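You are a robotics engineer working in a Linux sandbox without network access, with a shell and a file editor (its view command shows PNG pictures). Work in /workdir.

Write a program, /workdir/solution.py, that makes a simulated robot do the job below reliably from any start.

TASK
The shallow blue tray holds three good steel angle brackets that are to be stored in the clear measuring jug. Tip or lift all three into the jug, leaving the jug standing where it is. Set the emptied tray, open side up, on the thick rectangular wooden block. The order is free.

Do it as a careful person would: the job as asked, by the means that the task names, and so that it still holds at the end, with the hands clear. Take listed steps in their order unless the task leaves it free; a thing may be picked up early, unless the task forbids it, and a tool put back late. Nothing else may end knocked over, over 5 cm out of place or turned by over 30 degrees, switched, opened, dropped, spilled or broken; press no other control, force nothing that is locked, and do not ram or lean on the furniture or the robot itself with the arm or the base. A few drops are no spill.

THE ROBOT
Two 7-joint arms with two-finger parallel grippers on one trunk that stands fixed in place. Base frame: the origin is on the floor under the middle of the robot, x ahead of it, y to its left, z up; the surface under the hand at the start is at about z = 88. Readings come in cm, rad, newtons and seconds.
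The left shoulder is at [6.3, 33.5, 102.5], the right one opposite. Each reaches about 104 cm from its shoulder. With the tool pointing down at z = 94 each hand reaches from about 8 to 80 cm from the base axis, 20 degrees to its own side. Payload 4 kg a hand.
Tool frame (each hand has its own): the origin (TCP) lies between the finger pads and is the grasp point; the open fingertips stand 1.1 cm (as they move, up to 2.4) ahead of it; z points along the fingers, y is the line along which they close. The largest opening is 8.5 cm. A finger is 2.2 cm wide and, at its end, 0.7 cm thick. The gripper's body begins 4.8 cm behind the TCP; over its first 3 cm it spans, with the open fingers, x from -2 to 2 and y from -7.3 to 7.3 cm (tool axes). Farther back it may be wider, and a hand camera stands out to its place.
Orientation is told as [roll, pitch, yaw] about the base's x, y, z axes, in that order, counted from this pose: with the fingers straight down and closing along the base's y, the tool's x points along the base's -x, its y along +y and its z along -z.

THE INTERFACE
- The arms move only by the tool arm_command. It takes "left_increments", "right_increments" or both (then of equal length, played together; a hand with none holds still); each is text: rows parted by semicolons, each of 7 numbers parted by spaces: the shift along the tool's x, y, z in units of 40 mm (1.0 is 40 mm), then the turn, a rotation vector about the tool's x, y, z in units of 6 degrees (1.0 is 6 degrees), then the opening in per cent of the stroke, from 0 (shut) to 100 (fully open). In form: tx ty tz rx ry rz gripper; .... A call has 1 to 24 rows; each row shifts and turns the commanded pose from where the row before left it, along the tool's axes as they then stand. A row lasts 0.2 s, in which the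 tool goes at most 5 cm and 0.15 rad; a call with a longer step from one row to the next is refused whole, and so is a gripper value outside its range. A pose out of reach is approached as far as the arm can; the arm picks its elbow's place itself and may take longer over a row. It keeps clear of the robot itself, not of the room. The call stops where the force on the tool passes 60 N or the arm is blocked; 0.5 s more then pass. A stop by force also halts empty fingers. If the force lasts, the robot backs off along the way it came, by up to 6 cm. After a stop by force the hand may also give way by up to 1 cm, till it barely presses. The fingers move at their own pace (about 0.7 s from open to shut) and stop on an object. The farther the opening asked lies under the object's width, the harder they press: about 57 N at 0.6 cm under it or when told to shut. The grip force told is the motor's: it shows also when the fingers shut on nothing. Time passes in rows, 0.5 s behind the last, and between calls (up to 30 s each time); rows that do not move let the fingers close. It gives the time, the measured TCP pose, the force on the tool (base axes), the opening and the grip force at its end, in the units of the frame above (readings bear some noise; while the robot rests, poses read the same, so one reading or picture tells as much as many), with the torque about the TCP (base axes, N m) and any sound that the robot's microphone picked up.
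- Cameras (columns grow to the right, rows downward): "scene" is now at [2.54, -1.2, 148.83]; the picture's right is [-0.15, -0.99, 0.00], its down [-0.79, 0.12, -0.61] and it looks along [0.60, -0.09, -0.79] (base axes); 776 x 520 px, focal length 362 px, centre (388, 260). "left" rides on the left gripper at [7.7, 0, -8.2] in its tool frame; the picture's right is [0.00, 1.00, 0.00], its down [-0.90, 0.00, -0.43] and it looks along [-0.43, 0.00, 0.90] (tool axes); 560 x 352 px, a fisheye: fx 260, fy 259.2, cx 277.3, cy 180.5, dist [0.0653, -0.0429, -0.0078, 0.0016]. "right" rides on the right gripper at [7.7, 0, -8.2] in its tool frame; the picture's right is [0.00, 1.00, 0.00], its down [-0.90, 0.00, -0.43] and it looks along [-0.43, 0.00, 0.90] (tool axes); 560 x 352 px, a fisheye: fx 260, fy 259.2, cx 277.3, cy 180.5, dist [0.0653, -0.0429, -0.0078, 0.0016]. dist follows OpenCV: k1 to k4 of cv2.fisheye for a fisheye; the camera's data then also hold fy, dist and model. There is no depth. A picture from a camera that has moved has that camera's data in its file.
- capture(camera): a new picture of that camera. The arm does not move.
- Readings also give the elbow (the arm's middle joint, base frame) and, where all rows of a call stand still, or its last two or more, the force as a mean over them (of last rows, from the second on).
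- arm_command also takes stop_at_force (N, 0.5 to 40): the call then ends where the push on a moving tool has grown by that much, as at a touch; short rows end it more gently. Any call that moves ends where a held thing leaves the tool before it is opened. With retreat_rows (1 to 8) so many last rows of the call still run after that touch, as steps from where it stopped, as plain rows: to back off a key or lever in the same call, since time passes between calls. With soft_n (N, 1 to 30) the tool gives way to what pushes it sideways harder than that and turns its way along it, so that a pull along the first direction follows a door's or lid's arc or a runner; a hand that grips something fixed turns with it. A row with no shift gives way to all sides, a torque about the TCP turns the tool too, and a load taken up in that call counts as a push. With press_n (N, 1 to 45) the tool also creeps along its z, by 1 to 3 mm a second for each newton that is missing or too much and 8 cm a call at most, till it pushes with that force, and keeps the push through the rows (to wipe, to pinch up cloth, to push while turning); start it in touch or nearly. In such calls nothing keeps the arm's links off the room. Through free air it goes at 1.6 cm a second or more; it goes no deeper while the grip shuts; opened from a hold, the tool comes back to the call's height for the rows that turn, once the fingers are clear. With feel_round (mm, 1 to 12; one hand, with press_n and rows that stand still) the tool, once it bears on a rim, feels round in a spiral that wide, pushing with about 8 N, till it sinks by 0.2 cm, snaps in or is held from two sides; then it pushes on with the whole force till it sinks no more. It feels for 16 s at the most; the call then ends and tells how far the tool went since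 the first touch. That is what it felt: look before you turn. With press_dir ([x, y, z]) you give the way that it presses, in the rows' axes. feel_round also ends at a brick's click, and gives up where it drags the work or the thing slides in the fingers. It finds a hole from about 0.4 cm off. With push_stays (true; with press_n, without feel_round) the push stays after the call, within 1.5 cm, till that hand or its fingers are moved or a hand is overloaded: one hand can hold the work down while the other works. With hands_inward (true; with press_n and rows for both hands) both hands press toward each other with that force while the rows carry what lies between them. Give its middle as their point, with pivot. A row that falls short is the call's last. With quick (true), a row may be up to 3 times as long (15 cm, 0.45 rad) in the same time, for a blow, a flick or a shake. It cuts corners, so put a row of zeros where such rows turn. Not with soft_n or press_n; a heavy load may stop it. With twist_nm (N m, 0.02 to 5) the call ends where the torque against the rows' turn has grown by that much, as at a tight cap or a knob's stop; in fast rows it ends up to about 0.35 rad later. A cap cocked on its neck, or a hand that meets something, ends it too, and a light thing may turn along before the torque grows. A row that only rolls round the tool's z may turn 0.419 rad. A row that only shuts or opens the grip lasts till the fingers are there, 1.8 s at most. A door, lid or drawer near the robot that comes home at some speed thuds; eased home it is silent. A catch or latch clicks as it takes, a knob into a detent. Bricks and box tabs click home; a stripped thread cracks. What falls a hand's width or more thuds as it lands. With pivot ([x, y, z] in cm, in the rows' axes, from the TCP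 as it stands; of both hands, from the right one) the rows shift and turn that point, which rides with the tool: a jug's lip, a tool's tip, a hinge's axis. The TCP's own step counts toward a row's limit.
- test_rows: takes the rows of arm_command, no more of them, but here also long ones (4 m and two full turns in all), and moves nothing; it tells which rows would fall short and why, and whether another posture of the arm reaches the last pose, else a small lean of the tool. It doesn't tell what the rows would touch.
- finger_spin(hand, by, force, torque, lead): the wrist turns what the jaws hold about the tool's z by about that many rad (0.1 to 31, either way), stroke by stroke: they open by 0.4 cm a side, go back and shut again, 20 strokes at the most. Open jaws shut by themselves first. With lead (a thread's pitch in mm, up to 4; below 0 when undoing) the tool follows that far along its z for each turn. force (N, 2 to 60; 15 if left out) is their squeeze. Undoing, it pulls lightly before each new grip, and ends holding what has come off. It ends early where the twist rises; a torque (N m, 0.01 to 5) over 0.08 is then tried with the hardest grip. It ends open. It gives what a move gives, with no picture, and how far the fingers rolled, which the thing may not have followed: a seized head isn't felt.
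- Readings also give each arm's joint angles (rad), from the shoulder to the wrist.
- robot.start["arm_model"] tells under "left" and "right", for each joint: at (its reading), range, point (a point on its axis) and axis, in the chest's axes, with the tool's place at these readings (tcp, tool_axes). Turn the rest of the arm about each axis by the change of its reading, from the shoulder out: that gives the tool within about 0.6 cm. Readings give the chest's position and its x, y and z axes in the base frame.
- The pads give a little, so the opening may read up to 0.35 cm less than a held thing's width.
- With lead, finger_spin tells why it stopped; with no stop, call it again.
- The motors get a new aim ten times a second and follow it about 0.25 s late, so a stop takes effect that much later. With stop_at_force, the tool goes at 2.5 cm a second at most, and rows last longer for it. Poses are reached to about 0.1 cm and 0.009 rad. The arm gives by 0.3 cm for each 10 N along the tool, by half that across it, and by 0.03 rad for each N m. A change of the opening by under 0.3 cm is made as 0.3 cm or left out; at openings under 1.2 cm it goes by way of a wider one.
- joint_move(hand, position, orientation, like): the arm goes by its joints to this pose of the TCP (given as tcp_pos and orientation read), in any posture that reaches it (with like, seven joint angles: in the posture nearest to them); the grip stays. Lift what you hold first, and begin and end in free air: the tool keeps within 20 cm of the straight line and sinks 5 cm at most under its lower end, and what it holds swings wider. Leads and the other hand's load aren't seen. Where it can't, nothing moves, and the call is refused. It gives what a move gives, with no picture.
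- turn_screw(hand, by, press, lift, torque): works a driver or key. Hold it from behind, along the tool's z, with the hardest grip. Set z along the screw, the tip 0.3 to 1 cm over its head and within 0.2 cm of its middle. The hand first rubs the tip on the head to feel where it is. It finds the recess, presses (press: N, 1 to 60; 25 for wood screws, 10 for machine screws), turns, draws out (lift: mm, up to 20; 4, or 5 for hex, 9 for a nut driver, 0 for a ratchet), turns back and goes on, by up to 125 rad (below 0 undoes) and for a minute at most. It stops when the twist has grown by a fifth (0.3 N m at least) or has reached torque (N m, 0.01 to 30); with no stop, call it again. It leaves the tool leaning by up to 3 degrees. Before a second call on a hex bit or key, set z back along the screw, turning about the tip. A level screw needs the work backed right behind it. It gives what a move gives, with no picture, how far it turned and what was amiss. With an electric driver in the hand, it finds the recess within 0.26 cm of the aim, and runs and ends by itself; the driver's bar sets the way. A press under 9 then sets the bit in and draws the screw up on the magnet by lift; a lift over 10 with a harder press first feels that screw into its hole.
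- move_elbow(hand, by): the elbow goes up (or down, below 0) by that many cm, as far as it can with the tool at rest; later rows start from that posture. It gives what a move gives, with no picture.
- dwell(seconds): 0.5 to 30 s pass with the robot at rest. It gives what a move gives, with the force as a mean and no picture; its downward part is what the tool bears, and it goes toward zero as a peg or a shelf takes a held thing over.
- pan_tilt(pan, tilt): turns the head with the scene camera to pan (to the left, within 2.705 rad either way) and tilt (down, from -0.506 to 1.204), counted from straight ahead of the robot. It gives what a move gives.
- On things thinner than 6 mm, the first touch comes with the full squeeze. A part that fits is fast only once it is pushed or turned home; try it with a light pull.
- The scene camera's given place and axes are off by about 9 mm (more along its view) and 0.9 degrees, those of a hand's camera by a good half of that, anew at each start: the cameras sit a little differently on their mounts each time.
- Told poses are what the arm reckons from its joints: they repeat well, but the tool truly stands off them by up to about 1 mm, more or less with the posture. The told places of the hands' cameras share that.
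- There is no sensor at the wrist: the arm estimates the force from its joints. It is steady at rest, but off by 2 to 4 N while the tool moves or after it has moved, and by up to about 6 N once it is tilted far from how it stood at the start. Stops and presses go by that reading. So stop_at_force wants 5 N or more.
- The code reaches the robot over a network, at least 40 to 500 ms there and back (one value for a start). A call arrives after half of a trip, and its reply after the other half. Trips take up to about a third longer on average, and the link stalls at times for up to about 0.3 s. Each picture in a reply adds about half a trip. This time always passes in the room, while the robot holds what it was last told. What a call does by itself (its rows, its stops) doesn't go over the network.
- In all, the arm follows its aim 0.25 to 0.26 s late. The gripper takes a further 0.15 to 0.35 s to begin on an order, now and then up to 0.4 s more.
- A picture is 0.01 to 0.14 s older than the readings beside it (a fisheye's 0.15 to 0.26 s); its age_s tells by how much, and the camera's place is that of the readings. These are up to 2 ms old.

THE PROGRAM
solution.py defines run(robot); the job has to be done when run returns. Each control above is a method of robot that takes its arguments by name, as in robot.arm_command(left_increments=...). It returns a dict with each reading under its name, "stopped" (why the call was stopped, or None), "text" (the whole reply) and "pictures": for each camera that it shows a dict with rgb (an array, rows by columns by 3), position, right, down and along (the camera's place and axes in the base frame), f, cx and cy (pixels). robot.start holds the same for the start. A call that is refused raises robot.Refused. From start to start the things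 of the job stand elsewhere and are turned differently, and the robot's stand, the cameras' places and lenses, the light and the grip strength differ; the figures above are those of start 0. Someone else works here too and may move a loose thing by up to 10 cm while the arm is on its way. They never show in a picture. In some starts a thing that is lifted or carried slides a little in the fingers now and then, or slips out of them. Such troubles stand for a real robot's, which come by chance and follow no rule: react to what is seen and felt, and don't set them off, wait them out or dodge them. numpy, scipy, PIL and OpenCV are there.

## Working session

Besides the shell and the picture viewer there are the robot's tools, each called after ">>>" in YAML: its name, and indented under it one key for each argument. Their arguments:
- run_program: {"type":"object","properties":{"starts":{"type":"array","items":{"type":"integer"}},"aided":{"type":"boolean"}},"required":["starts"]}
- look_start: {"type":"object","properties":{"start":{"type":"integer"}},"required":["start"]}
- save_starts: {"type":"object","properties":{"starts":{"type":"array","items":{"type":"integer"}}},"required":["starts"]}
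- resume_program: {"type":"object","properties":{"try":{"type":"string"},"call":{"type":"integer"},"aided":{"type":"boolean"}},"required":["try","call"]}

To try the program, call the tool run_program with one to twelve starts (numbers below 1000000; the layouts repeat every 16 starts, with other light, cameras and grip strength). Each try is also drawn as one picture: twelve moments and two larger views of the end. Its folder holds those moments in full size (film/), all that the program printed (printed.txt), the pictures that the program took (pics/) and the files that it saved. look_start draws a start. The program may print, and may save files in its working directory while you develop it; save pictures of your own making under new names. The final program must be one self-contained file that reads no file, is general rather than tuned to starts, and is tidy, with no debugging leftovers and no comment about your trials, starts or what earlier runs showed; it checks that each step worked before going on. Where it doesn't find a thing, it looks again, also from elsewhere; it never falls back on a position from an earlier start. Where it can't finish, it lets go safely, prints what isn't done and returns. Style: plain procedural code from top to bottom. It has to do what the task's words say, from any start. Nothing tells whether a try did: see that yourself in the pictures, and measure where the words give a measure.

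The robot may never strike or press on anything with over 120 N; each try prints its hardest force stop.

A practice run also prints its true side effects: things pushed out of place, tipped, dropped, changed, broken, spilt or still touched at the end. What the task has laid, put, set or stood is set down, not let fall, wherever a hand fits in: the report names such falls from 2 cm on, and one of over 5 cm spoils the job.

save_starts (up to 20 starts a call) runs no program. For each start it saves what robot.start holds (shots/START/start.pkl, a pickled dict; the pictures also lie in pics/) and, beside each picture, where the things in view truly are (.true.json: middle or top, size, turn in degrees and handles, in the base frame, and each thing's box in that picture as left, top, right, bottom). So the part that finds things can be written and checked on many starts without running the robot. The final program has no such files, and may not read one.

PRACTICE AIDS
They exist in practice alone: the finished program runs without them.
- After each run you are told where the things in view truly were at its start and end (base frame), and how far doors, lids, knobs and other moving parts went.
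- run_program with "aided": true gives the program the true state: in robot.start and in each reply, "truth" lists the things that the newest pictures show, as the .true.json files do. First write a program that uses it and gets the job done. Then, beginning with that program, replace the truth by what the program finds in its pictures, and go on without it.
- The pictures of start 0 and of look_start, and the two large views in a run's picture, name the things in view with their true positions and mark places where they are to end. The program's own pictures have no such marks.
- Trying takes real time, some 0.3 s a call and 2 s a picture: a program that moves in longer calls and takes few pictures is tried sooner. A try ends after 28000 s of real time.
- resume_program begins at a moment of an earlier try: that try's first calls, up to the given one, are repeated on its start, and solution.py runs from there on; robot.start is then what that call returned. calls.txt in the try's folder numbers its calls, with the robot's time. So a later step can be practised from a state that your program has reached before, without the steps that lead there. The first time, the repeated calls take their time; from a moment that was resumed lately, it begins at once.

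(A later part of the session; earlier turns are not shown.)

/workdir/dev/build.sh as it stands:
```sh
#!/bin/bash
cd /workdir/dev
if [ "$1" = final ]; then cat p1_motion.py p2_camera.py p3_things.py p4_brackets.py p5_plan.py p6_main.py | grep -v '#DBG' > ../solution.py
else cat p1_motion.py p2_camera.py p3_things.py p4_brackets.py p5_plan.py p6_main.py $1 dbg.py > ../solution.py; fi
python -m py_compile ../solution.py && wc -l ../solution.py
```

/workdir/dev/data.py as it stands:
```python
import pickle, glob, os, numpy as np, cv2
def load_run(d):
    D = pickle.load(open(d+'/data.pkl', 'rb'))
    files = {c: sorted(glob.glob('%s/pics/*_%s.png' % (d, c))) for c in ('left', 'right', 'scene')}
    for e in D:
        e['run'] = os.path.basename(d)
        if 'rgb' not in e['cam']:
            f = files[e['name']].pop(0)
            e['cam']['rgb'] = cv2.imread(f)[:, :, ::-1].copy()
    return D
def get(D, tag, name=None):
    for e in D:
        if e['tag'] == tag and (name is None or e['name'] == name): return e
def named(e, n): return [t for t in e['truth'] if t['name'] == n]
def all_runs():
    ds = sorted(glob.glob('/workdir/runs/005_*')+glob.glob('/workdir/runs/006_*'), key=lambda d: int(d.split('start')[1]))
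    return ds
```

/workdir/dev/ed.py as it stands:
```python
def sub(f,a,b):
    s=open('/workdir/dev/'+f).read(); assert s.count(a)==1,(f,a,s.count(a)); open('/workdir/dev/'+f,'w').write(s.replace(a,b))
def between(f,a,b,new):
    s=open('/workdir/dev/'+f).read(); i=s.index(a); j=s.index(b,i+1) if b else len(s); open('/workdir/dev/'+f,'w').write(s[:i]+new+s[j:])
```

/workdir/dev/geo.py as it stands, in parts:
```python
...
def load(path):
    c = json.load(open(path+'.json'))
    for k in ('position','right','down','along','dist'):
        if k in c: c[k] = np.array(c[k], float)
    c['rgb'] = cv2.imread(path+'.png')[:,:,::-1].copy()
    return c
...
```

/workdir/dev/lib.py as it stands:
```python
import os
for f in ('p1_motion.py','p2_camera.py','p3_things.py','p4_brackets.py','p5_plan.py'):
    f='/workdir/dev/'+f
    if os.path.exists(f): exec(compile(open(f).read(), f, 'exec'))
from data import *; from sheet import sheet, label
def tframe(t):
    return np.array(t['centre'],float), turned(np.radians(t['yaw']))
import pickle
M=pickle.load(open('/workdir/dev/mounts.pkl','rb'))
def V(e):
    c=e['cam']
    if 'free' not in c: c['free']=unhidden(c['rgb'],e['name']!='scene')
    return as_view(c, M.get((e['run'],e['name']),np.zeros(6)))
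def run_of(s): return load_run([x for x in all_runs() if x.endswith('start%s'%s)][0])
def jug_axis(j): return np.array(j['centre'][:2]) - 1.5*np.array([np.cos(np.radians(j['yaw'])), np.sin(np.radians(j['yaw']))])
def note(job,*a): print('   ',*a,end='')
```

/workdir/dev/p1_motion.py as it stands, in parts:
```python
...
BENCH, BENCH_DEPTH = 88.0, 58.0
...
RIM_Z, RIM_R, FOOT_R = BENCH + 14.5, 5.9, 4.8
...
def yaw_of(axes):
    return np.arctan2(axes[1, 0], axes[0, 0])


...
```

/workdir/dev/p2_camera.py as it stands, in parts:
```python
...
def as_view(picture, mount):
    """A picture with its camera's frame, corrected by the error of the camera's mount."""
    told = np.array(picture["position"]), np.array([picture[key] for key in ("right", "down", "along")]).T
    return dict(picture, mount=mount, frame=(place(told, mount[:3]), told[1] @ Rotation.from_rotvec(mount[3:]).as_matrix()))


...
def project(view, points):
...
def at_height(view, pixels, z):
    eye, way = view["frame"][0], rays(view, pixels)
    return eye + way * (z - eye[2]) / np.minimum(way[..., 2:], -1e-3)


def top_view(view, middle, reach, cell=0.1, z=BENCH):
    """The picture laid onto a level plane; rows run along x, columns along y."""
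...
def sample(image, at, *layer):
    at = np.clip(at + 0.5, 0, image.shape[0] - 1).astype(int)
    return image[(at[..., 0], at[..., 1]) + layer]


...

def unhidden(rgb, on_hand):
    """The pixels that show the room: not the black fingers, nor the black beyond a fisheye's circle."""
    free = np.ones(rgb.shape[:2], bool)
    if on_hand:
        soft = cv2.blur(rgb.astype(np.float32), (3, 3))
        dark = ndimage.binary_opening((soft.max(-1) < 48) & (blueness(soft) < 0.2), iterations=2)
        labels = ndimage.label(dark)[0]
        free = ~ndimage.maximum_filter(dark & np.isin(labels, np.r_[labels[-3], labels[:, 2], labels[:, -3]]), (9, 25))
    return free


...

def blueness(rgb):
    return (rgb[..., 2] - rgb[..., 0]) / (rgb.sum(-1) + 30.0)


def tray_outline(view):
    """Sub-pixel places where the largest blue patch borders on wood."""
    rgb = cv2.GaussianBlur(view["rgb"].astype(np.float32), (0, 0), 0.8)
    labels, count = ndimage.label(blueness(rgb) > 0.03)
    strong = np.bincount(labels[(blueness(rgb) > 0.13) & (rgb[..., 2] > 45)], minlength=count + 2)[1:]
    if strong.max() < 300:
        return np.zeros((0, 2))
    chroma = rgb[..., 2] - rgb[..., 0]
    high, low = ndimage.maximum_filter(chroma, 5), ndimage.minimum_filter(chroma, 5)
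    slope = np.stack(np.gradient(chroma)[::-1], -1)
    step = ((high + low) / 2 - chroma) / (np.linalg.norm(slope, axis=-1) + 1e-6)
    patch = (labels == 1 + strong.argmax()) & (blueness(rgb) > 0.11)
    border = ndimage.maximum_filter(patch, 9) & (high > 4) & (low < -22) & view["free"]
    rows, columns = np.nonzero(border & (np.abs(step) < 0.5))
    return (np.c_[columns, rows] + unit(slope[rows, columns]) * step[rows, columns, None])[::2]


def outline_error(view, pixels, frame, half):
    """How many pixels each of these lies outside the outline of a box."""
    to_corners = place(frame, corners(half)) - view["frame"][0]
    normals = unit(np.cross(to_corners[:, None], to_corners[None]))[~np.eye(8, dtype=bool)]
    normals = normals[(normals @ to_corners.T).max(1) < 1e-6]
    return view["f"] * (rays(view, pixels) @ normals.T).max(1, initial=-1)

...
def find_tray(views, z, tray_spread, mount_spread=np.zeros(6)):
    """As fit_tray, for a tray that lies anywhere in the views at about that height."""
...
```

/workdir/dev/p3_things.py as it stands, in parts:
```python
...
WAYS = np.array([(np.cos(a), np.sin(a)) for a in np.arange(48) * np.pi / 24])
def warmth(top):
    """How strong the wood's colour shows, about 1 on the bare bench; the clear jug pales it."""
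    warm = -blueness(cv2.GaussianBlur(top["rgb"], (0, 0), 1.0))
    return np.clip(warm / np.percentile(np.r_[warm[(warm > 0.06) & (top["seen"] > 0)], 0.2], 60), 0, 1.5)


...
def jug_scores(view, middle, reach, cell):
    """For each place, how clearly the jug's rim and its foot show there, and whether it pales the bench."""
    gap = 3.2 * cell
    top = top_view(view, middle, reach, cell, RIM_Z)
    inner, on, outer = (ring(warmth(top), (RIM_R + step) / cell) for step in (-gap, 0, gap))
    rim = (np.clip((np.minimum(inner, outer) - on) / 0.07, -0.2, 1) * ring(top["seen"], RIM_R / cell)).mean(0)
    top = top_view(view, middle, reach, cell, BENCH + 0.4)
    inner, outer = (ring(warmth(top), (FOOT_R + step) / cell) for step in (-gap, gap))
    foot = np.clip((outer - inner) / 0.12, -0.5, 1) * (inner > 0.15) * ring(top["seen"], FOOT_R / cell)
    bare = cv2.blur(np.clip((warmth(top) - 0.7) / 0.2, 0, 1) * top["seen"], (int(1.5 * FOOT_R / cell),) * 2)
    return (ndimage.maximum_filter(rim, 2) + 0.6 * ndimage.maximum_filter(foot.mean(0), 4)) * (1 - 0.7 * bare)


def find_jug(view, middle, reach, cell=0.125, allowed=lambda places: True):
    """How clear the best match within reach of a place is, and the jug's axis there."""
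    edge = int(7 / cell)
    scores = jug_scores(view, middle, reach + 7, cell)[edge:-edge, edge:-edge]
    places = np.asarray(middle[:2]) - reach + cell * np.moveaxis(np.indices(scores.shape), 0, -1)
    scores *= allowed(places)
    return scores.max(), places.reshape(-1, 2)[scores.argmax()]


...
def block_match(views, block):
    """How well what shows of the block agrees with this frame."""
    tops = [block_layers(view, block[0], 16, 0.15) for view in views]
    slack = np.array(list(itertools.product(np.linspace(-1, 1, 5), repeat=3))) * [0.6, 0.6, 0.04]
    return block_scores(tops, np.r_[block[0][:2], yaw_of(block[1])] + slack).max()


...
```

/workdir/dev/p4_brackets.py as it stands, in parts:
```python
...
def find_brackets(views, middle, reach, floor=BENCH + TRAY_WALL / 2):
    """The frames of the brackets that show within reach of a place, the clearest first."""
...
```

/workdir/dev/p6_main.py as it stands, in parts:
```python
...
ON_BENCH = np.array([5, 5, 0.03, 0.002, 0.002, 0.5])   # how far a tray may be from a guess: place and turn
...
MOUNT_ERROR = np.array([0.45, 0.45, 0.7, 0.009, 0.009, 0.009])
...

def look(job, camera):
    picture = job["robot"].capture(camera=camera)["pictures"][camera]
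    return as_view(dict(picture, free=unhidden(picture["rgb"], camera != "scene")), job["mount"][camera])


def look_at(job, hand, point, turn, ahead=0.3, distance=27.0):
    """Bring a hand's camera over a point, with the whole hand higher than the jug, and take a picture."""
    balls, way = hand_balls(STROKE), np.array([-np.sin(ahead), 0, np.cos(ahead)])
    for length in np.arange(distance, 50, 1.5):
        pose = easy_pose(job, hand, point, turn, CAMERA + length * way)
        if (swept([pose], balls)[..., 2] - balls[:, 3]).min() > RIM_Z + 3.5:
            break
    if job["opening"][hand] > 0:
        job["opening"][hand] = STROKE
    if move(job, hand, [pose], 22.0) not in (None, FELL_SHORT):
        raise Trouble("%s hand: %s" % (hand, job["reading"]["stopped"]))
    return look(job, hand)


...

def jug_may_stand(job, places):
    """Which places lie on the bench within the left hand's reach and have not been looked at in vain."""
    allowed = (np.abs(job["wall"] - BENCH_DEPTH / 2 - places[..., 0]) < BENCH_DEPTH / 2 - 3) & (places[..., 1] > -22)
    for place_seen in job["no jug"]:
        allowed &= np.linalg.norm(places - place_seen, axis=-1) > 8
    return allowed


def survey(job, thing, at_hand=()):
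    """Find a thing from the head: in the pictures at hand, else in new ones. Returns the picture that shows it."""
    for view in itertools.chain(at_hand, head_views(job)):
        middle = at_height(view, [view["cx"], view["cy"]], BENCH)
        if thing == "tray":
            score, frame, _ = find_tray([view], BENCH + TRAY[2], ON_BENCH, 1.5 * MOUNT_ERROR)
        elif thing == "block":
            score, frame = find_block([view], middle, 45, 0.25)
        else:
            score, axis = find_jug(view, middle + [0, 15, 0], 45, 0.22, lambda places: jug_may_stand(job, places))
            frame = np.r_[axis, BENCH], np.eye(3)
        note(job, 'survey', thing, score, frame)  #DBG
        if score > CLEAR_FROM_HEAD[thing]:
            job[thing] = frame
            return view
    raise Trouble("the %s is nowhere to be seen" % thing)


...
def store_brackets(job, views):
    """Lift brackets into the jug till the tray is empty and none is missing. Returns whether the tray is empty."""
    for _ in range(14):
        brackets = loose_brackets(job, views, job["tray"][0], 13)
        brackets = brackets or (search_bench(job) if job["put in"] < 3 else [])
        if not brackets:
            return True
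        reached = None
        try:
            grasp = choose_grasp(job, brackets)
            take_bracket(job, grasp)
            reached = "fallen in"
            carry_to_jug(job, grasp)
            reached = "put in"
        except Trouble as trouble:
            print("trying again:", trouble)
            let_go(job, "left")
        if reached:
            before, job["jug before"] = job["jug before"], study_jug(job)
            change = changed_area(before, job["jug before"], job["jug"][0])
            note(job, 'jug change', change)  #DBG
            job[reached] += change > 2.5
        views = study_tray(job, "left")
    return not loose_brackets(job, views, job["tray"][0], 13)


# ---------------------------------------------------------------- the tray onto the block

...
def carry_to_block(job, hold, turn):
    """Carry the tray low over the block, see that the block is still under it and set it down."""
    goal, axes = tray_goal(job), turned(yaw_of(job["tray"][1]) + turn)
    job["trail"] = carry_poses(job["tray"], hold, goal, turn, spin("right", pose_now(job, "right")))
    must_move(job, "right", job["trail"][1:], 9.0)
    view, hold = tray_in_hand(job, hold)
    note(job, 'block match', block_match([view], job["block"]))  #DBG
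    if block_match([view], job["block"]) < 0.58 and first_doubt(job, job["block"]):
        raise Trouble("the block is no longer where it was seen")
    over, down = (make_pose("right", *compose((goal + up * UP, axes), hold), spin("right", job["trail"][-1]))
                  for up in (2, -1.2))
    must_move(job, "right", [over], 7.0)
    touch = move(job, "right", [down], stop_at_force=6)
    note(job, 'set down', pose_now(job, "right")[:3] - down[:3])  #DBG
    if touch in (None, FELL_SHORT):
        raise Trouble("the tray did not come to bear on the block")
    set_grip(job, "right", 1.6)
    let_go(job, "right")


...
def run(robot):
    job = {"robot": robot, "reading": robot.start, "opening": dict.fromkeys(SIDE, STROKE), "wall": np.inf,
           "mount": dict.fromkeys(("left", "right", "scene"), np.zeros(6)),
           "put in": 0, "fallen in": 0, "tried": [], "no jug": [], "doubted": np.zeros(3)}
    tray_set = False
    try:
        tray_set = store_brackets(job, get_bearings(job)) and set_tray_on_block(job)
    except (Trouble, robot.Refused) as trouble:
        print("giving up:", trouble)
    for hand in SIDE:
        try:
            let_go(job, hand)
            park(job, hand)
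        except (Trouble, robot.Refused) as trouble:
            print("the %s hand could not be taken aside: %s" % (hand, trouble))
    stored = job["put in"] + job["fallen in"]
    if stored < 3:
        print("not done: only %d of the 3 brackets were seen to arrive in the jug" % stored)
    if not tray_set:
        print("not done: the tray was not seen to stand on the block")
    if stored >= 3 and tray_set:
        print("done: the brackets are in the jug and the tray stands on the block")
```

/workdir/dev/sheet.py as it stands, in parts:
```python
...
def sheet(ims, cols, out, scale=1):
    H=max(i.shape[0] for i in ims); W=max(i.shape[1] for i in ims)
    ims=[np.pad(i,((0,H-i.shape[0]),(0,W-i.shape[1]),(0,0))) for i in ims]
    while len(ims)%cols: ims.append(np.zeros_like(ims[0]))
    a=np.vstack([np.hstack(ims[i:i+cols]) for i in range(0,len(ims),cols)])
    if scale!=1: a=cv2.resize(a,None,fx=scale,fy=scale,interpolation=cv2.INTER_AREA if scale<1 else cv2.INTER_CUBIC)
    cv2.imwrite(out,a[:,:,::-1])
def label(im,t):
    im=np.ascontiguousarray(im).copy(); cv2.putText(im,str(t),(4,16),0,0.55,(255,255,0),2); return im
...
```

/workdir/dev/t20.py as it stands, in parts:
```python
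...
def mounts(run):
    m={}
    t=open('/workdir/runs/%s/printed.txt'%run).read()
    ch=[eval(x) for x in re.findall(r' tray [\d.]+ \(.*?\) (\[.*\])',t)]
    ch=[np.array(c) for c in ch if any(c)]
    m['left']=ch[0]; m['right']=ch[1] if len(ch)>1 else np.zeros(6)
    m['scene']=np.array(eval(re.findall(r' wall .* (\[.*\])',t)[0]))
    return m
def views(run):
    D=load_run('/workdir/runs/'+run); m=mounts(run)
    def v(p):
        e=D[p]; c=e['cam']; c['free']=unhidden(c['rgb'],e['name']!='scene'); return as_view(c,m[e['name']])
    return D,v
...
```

View /workdir/view/z.png

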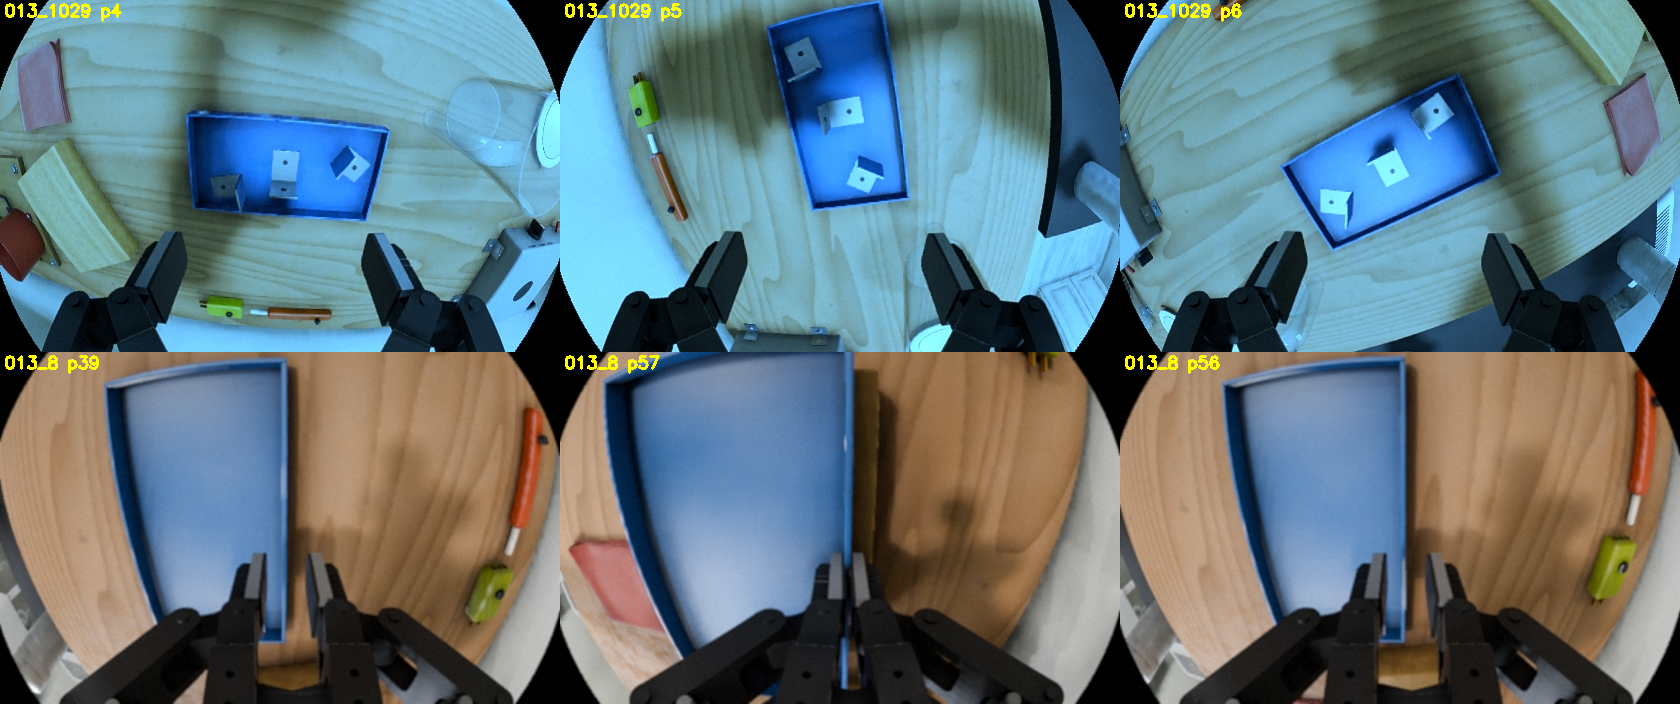

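```bash
cd /workdir/dev && cat > t27.py <<'E'
from lib import *
def wood(cam):
    v=as_view(cam,np.zeros(6))
    px=np.stack(np.meshgrid(np.arange(4,cam['rgb'].shape[1],6),np.arange(4,cam['rgb'].shape[0],6)),-1).reshape(-1,2)
    at=at_height(v,px,BENCH); col=cv2.blur(cam['rgb'],(5,5))[px[:,1],px[:,0]].astype(float)
    ok=(np.abs(at[:,0]-55)<22)&(np.abs(at[:,1])<45)&(col[:,1]>60)
    col=col[ok]; col=col[col[:,1]>np.median(col[:,1])*0.85]
    t=np.log((col[:,[0,2]]+1)/col[:,1:2])
    m=np.median(t,0)
    return m,np.median(col[:,1])
if __name__=='__main__':
  for r in ('013_start1029','013_start1053','013_start8','009_start7','009_start4','008_start1'):
    D=load_run('/workdir/runs/'+r)
    for c in ('left','right','scene'):
        W=[wood(e['cam']) for e in D if e['name']==c]; a=np.array([w[0] for w in W])
        print(r,c,len(W),'first',a[0].round(2),'pcts R',np.percentile(a[:,0],[0,25,50,75,100]).round(2),'B',np.percentile(a[:,1],[0,25,50,75,100]).round(2),'G',np.percentile([w[1] for w in W],[0,50,100]))
E
python t27.py
```

```text
013_start1029 left 13 first [-0.37  0.1 ] pcts R [-0.4  -0.39 -0.38 -0.37 -0.37] B [0.09 0.09 0.1  0.12 0.13] G [158. 172. 186.]
013_start1029 right 1 first [ 0.2 -0.2] pcts R [0.2 0.2 0.2 0.2 0.2] B [-0.2 -0.2 -0.2 -0.2 -0.2] G [141. 141. 141.]
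013_start1029 scene 6 first [ 0.26 -0.26] pcts R [0.26 0.26 0.26 0.26 0.26] B [-0.26 -0.26 -0.26 -0.26 -0.26] G [149. 149. 151.]
013_start1053 left 26 first [ 0.1  -0.16] pcts R [0.08 0.09 0.1  0.1  0.11] B [-0.19 -0.18 -0.17 -0.16 -0.15] G [124. 140. 151.]
013_start1053 right 35 first [ 0.19 -0.18] pcts R [-0.19  0.17  0.18  0.19  0.19] B [-0.24 -0.19 -0.18 -0.16  0.25] G [112. 128. 145.]
013_start1053 scene 3 first [ 0.24 -0.29] pcts R [0.24 0.24 0.25 0.25 0.26] B [-0.33 -0.32 -0.31 -0.3  -0.29] G [103. 108. 109.]
013_start8 left 31 first [ 0.27 -0.27] pcts R [0.23 0.26 0.27 0.27 0.3 ] B [-0.33 -0.27 -0.27 -0.24 -0.2 ] G [115. 127. 142.]
013_start8 right 27 first [ 0.22 -0.25] pcts R [-0.18  0.21  0.21  0.22  0.23] B [-0.31 -0.24 -0.22 -0.22  0.21] G [131. 144. 165.]
013_start8 scene 3 first [ 0.24 -0.35] pcts R [0.23 0.23 0.23 0.24 0.24] B [-0.35 -0.34 -0.34 -0.34 -0.33] G [112. 115. 116.]
009_start7 left 31 first [ 0.19 -0.15] pcts R [0.18 0.19 0.2  0.2  0.22] B [-0.21 -0.18 -0.18 -0.16 -0.15] G [143. 164. 184.]
009_start7 right 19 first [ 0.24 -0.18] pcts R [0.21 0.22 0.22 0.24 0.24] B [-0.22 -0.19 -0.17 -0.17 -0.16] G [130. 145. 169.]
009_start7 scene 6 first [ 0.22 -0.24] pcts R [0.21 0.21 0.21 0.21 0.22] B [-0.24 -0.22 -0.21 -0.21 -0.21] G [143. 151. 151.]
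009_start4 left 26 first [ 0.27 -0.27] pcts R [0.25 0.26 0.26 0.27 0.27] B [-0.3  -0.27 -0.27 -0.26 -0.25] G [123.  138.5 159. ]
009_start4 right 10 first [ 0.27 -0.28] pcts R [0.25 0.26 0.27 0.29 0.3 ] B [-0.36 -0.31 -0.27 -0.26 -0.24] G [119.  136.5 150. ]
009_start4 scene 3 first [ 0.34 -0.4 ] pcts R [0.34 0.34 0.34 0.34 0.34] B [-0.4  -0.39 -0.39 -0.39 -0.39] G [117. 118. 118.]
008_start1 left 26 first [ 0.29 -0.29] pcts R [0.29 0.29 0.3  0.3  0.33] B [-0.38 -0.32 -0.3  -0.29 -0.28] G [109.  120.5 143. ]
008_start1 right 18 first [ 0.29 -0.26] pcts R [-0.1   0.27  0.28  0.29  0.31] B [-0.3  -0.27 -0.24 -0.23  0.21] G [110. 123. 137.]
008_start1 scene 3 first [ 0.38 -0.39] pcts R [0.36 0.37 0.37 0.38 0.38] B [-0.39 -0.38 -0.38 -0.37 -0.36] G [84. 88. 90.]
```

```bash
cd /workdir/dev && python - <<'E'
from ed import *
between('p2_camera.py','def unhidden','# ---------------------------------------------------------------- the tray','''def blueness(rgb):
    return (rgb[..., 2] - rgb[..., 0]) / (rgb.sum(-1) + 30.0)


def white_balance(view):
    """Gains for red, green and blue that bring the bench's wood within its usual range of colour."""
    pixels = np.moveaxis(np.indices(view["rgb"].shape[:2])[::-1, ::6, ::6], 0, -1)
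    colours = view["rgb"][::6, ::6][np.all(np.abs(at_height(view, pixels, BENCH)[..., :2] - [55, 0]) < [22, 45], -1)]
    colours = colours[colours[:, 1] > max(50, 0.85 * np.median(colours[:, 1]))] + 1.0
    tint = np.median(colours / colours[:, 1:2], axis=0)
    gains = np.clip(tint, [1.24, 1, 0.68], [1.4, 1, 0.8]) / tint
    return gains / np.sqrt(gains.max())


def unhidden(rgb, on_hand):
    """The pixels that show the room: not the black fingers, nor the black beyond a fisheye's circle."""
    free = np.ones(rgb.shape[:2], bool)
    if on_hand:
        soft = cv2.blur(rgb.astype(np.float32), (3, 3))
        dark = ndimage.binary_opening((soft.max(-1) < 48) & (np.abs(blueness(soft) + 0.03) < 0.23), iterations=2)
        labels = ndimage.label(dark)[0]
        at_border = np.isin(labels, np.r_[labels[-3], labels[:, 2], labels[:, -3]])
        free = ~ndimage.maximum_filter(dark & at_border, (9, 25))
    return free


''')
sub('p2_camera.py','''def blueness(rgb):
    return (rgb[..., 2] - rgb[..., 0]) / (rgb.sum(-1) + 30.0)


def tray_outline''','def tray_outline')
between('p6_main.py','def look(','def look_at','''def look(job, camera):
    view = as_view(job["robot"].capture(camera=camera)["pictures"][camera], job["mount"][camera])
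    if camera not in job["gains"]:
        job["gains"][camera] = white_balance(view)
    rgb = np.clip(view["rgb"] * job["gains"][camera] + 0.5, 0, 255).astype(np.uint8)
    return dict(view, rgb=rgb, free=unhidden(rgb, camera != "scene"))


''')
sub('p6_main.py','"tried": [], ','"gains": {}, "tried": [], ')
sub('p3_things.py','''    bare = cv2.blur(np.clip((warmth(top) - 0.7) / 0.2, 0, 1) * top["seen"], (int(1.5 * FOOT_R / cell),) * 2)
    return (ndimage.maximum_filter(rim, 2) + 0.6 * ndimage.maximum_filter(foot.mean(0), 4)) * (1 - 0.7 * bare)
''','''    return ndimage.maximum_filter(rim, 2) + 0.6 * ndimage.maximum_filter(foot.mean(0), 4)
''')
sub('p3_things.py','rim and its foot show there, and whether it pales the bench.','rim and its foot show there.')
sub('p3_things.py','allowed=lambda places: True','chances=lambda places: 1')
sub('p3_things.py','scores *= allowed(places)','scores *= chances(places)')
between('p6_main.py','def jug_may_stand','def survey','''def jug_chances(job, view, places):
    """Where the jug may stand, seen from the head: in the left hand's reach, on wood that looks paled."""
    top = top_view(view, places.mean((0, 1)), 52, 0.25, BENCH + 0.4)
    bare = cv2.blur(np.clip((warmth(top) - 0.7) / 0.2, 0, 1), (29, 29))
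    allowed = (np.abs(job["wall"] - BENCH_DEPTH / 2 - places[..., 0]) < BENCH_DEPTH / 2 - 3) & (places[..., 1] > -22)
    for seen_empty in job["no jug"]:
        allowed &= np.linalg.norm(places - seen_empty, axis=-1) > 8
    return allowed * (1 - 0.7 * sample(bare, (places - top["origin"]) / top["cell"]))


''')
sub('p6_main.py','lambda places: jug_may_stand(job, places)','lambda places: jug_chances(job, view, places)')
sub('p6_main.py','block_match([view], job["block"]) < 0.58','block_match([view], job["block"]) < 0.4')
sub('p6_main.py','change > 2.5','change > 1.5')
s=open('t20.py').read().replace('''c['free']=unhidden(c['rgb'],e['name']!='scene'); return as_view(c,m[e['name']])''','''g=white_balance(as_view([x for x in D[3:] if x['name']==e['name']][0]['cam'],np.zeros(6))); rgb=np.clip(c['rgb']*g+.5,0,255).astype(np.uint8); return as_view(dict(c,rgb=rgb,free=unhidden(rgb,e['name']!='scene')),m[e['name']])''')
s=s.replace("m['left']=ch[0];","m['left']=ch[0] if ch else np.zeros(6);").replace("np.array(eval(re.findall(r' wall .* (\\[.*\\])',t)[0]))","np.array(eval((re.findall(r' wall .* (\\[.*\\])',t)+['[0.]*6'])[0]))")
open('t20.py','w').write(s)
E
sed -i "s/'p5_plan.py')/'p5_plan.py','p6_main.py')/" lib.py
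cat > t28.py <<'E'
from lib import *
from t20 import views
D,v=views('013_start1029'); vs=[v(p) for p in (4,5,6)]
s,T,m=find_tray(vs,89,ON_BENCH,MOUNT_ERROR); print(s,T[0],m)
vs=[as_view(x,m) for x in vs]
print([(round(s,2),f[0].round(1),round(np.degrees(yaw_of(f[1])))) for s,f in find_brackets(vs,T[0],13)[:5]])
J=jug_axis(named(D[4],'measuring jug')[0]); print(find_jug(vs[0],J,12),J)
ims=[x['rgb'] for x in vs]
D,v=views('013_start8'); b=tframe(named(D[38],'butcher block sample')[0]); print([block_match([v(p)],b) for p in (40,57)])
ims+=[np.where(x['free'][...,None],x['rgb'],(x['rgb']//2+[120,0,120])).astype(np.uint8) for x in (vs[0],v(57),v(29))]
sheet(ims,3,'/workdir/view/z.png')
E
python t28.py
cat > t21.py <<'E'
from lib import *
H=pickle.load(open('heads.pkl','rb'))
from multiprocessing import Pool
def one(h):
    if not h['jug']: return
    v=h['view']; v['rgb']=np.clip(v['rgb']*white_balance(v)+.5,0,255).astype(np.uint8); ax=jug_axis(h['jug'][0])
    px=project(v,np.array([np.r_[ax+4*w,z] for w in WAYS for z in (89,95,102)])).astype(int)
    if np.mean(v['rgb'][px[:,1],px[:,0]].max(-1)<40)>0.12: return
    job={'wall':h['tray'][0][0]+35.4,'no jug':[]}; mid=np.array([56,15,88])
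    s,a=find_jug(v,mid,45,.22,lambda p:jug_chances(job,v,p)); job['no jug']=[ax]
    f,b=find_jug(v,mid,45,.22,lambda p:jug_chances(job,v,p))
    return h['tag'],s,np.linalg.norm(a-ax),f,(b-h['tray'][0][:2]).round()
R=[r for r in Pool(2).map(one,H) if r]
for r in sorted(R,key=lambda r:r[1]-r[3])[:6]: print('%s true %.2f e%.1f false %.2f at %s'%r)
print(len(R),max(r[2] for r in R),'false',np.percentile([r[3] for r in R],[50,90,100]).round(2),'true',np.percentile([r[1] for r in R],[0,10,50]).round(2))
E
python t21.py
```

```text
0.8130081300813008 [56.08717724 10.98421941 89.00098525] [-0.07244522 -0.37674113 -0.16356722 -0.00604453  0.01306104 -0.01753716]
[(np.float64(0.79), array([59.3,  4.3, 90.3]), -76), (np.float64(0.62), array([55. , 18.8, 90.1]), 58), (np.float64(0.62), array([56.1, 10.9, 90.2]), -179), (np.float64(0.28), array([51.9, 19.4, 89.8]), -4), (np.float64(0.03), array([59.3,  2.7, 88.3]), -86)]
(np.float32(0.6651953), array([46.01719598, 34.23881923])) [46.51719598 34.48881923]
[np.float32(0.5596293), np.float32(0.5702697)]
q7 true 0.52 e0.6 false 0.42 at [13. 55.]
s1039 true 0.44 e0.2 false 0.32 at [17. 39.]
r1 true 0.49 e0.6 false 0.35 at [29. 24.]
s1044 true 0.67 e0.4 false 0.51 at [23. 31.]
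r9 true 0.47 e1.2 false 0.31 at [-0. 26.]
s1059 true 0.68 e0.5 false 0.51 at [18. 28.]
58 1.1667449662308758 false [0.35 0.43 0.51] true [0.44 0.52 0.77]
```

View /workdir/view/z.png

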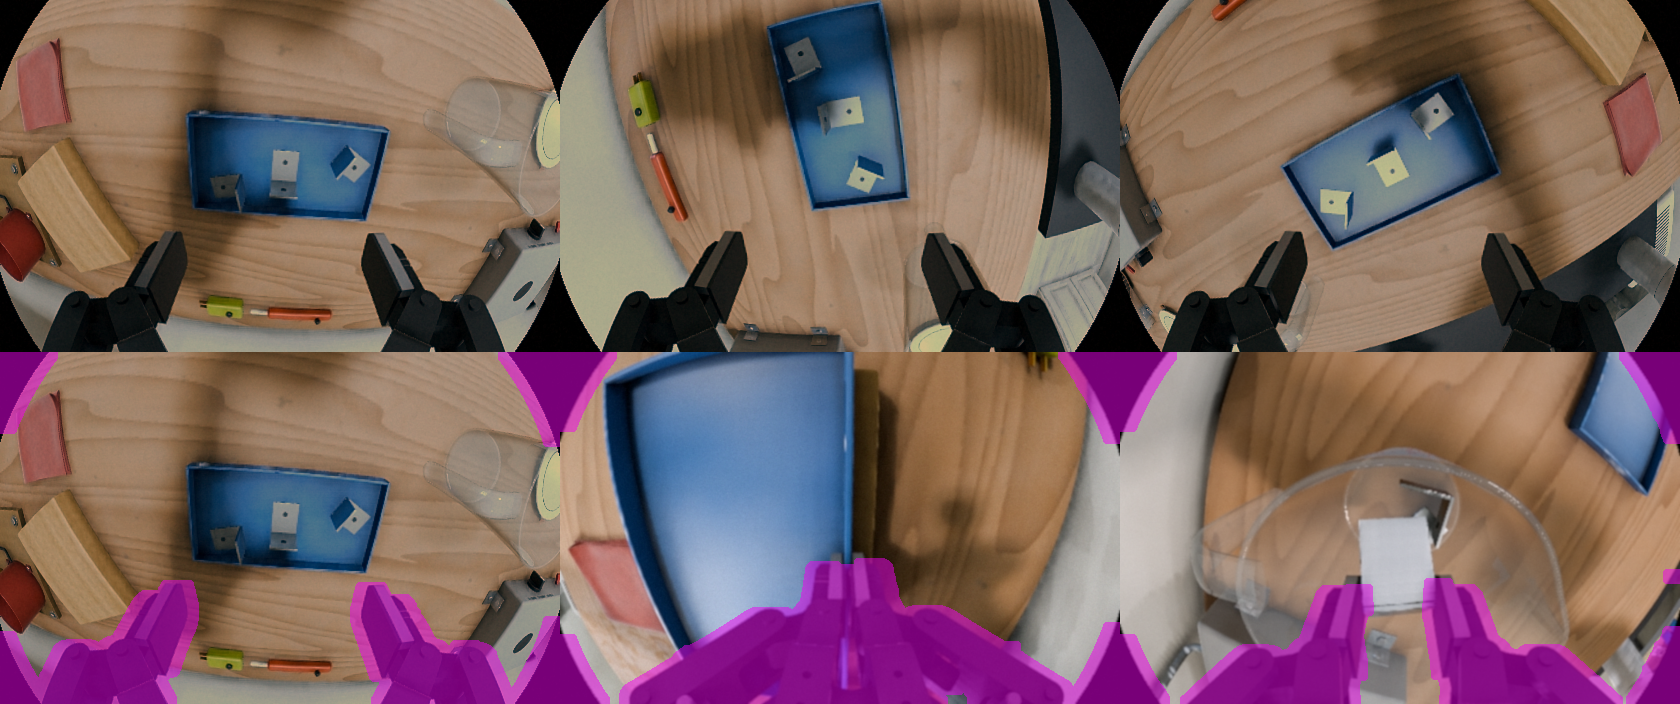

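```bash
cd /workdir/dev && python - <<'E'
from ed import *
sub('p6_main.py','''    rgb = np.clip(view["rgb"] * job["gains"][camera] + 0.5, 0, 255).astype(np.uint8)
''','''    rgb = balanced(view["rgb"], job["gains"][camera])
''')
sub('p2_camera.py','def unhidden','''def balanced(rgb, gains):
    """The picture under these gains; a channel that was burnt out is taken to be the brightest."""
    scaled = rgb * gains
    return np.clip(np.where(rgb > 248, scaled.max(-1, keepdims=True), scaled) + 0.5, 0, 255).astype(np.uint8)


def unhidden''')
sub('t20.py',"np.clip(c['rgb']*g+.5,0,255).astype(np.uint8)","balanced(c['rgb'],g)")
E
python t28.py; ./build.sh
```

```text
0.9947916666666666 [56.08618167 10.98432065 89.00089707] [-0.07450338 -0.37073732 -0.16099896 -0.0058058   0.01312519 -0.01736859]
[(np.float64(0.77), array([55. , 18.8, 90.1]), 59), (np.float64(0.77), array([59.3,  4.3, 90.1]), -77), (np.float64(0.72), array([56.1, 10.8, 90.2]), -179), (np.float64(0.28), array([51.9, 19.4, 89.8]), -4), (np.float64(0.03), array([56.6, 10.8, 88.3]), -1)]
(np.float32(0.69437695), array([46.14219598, 34.48881923])) [46.51719598 34.48881923]
[np.float32(0.5596293), np.float32(0.5702697)]
1316 ../solution.py
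```

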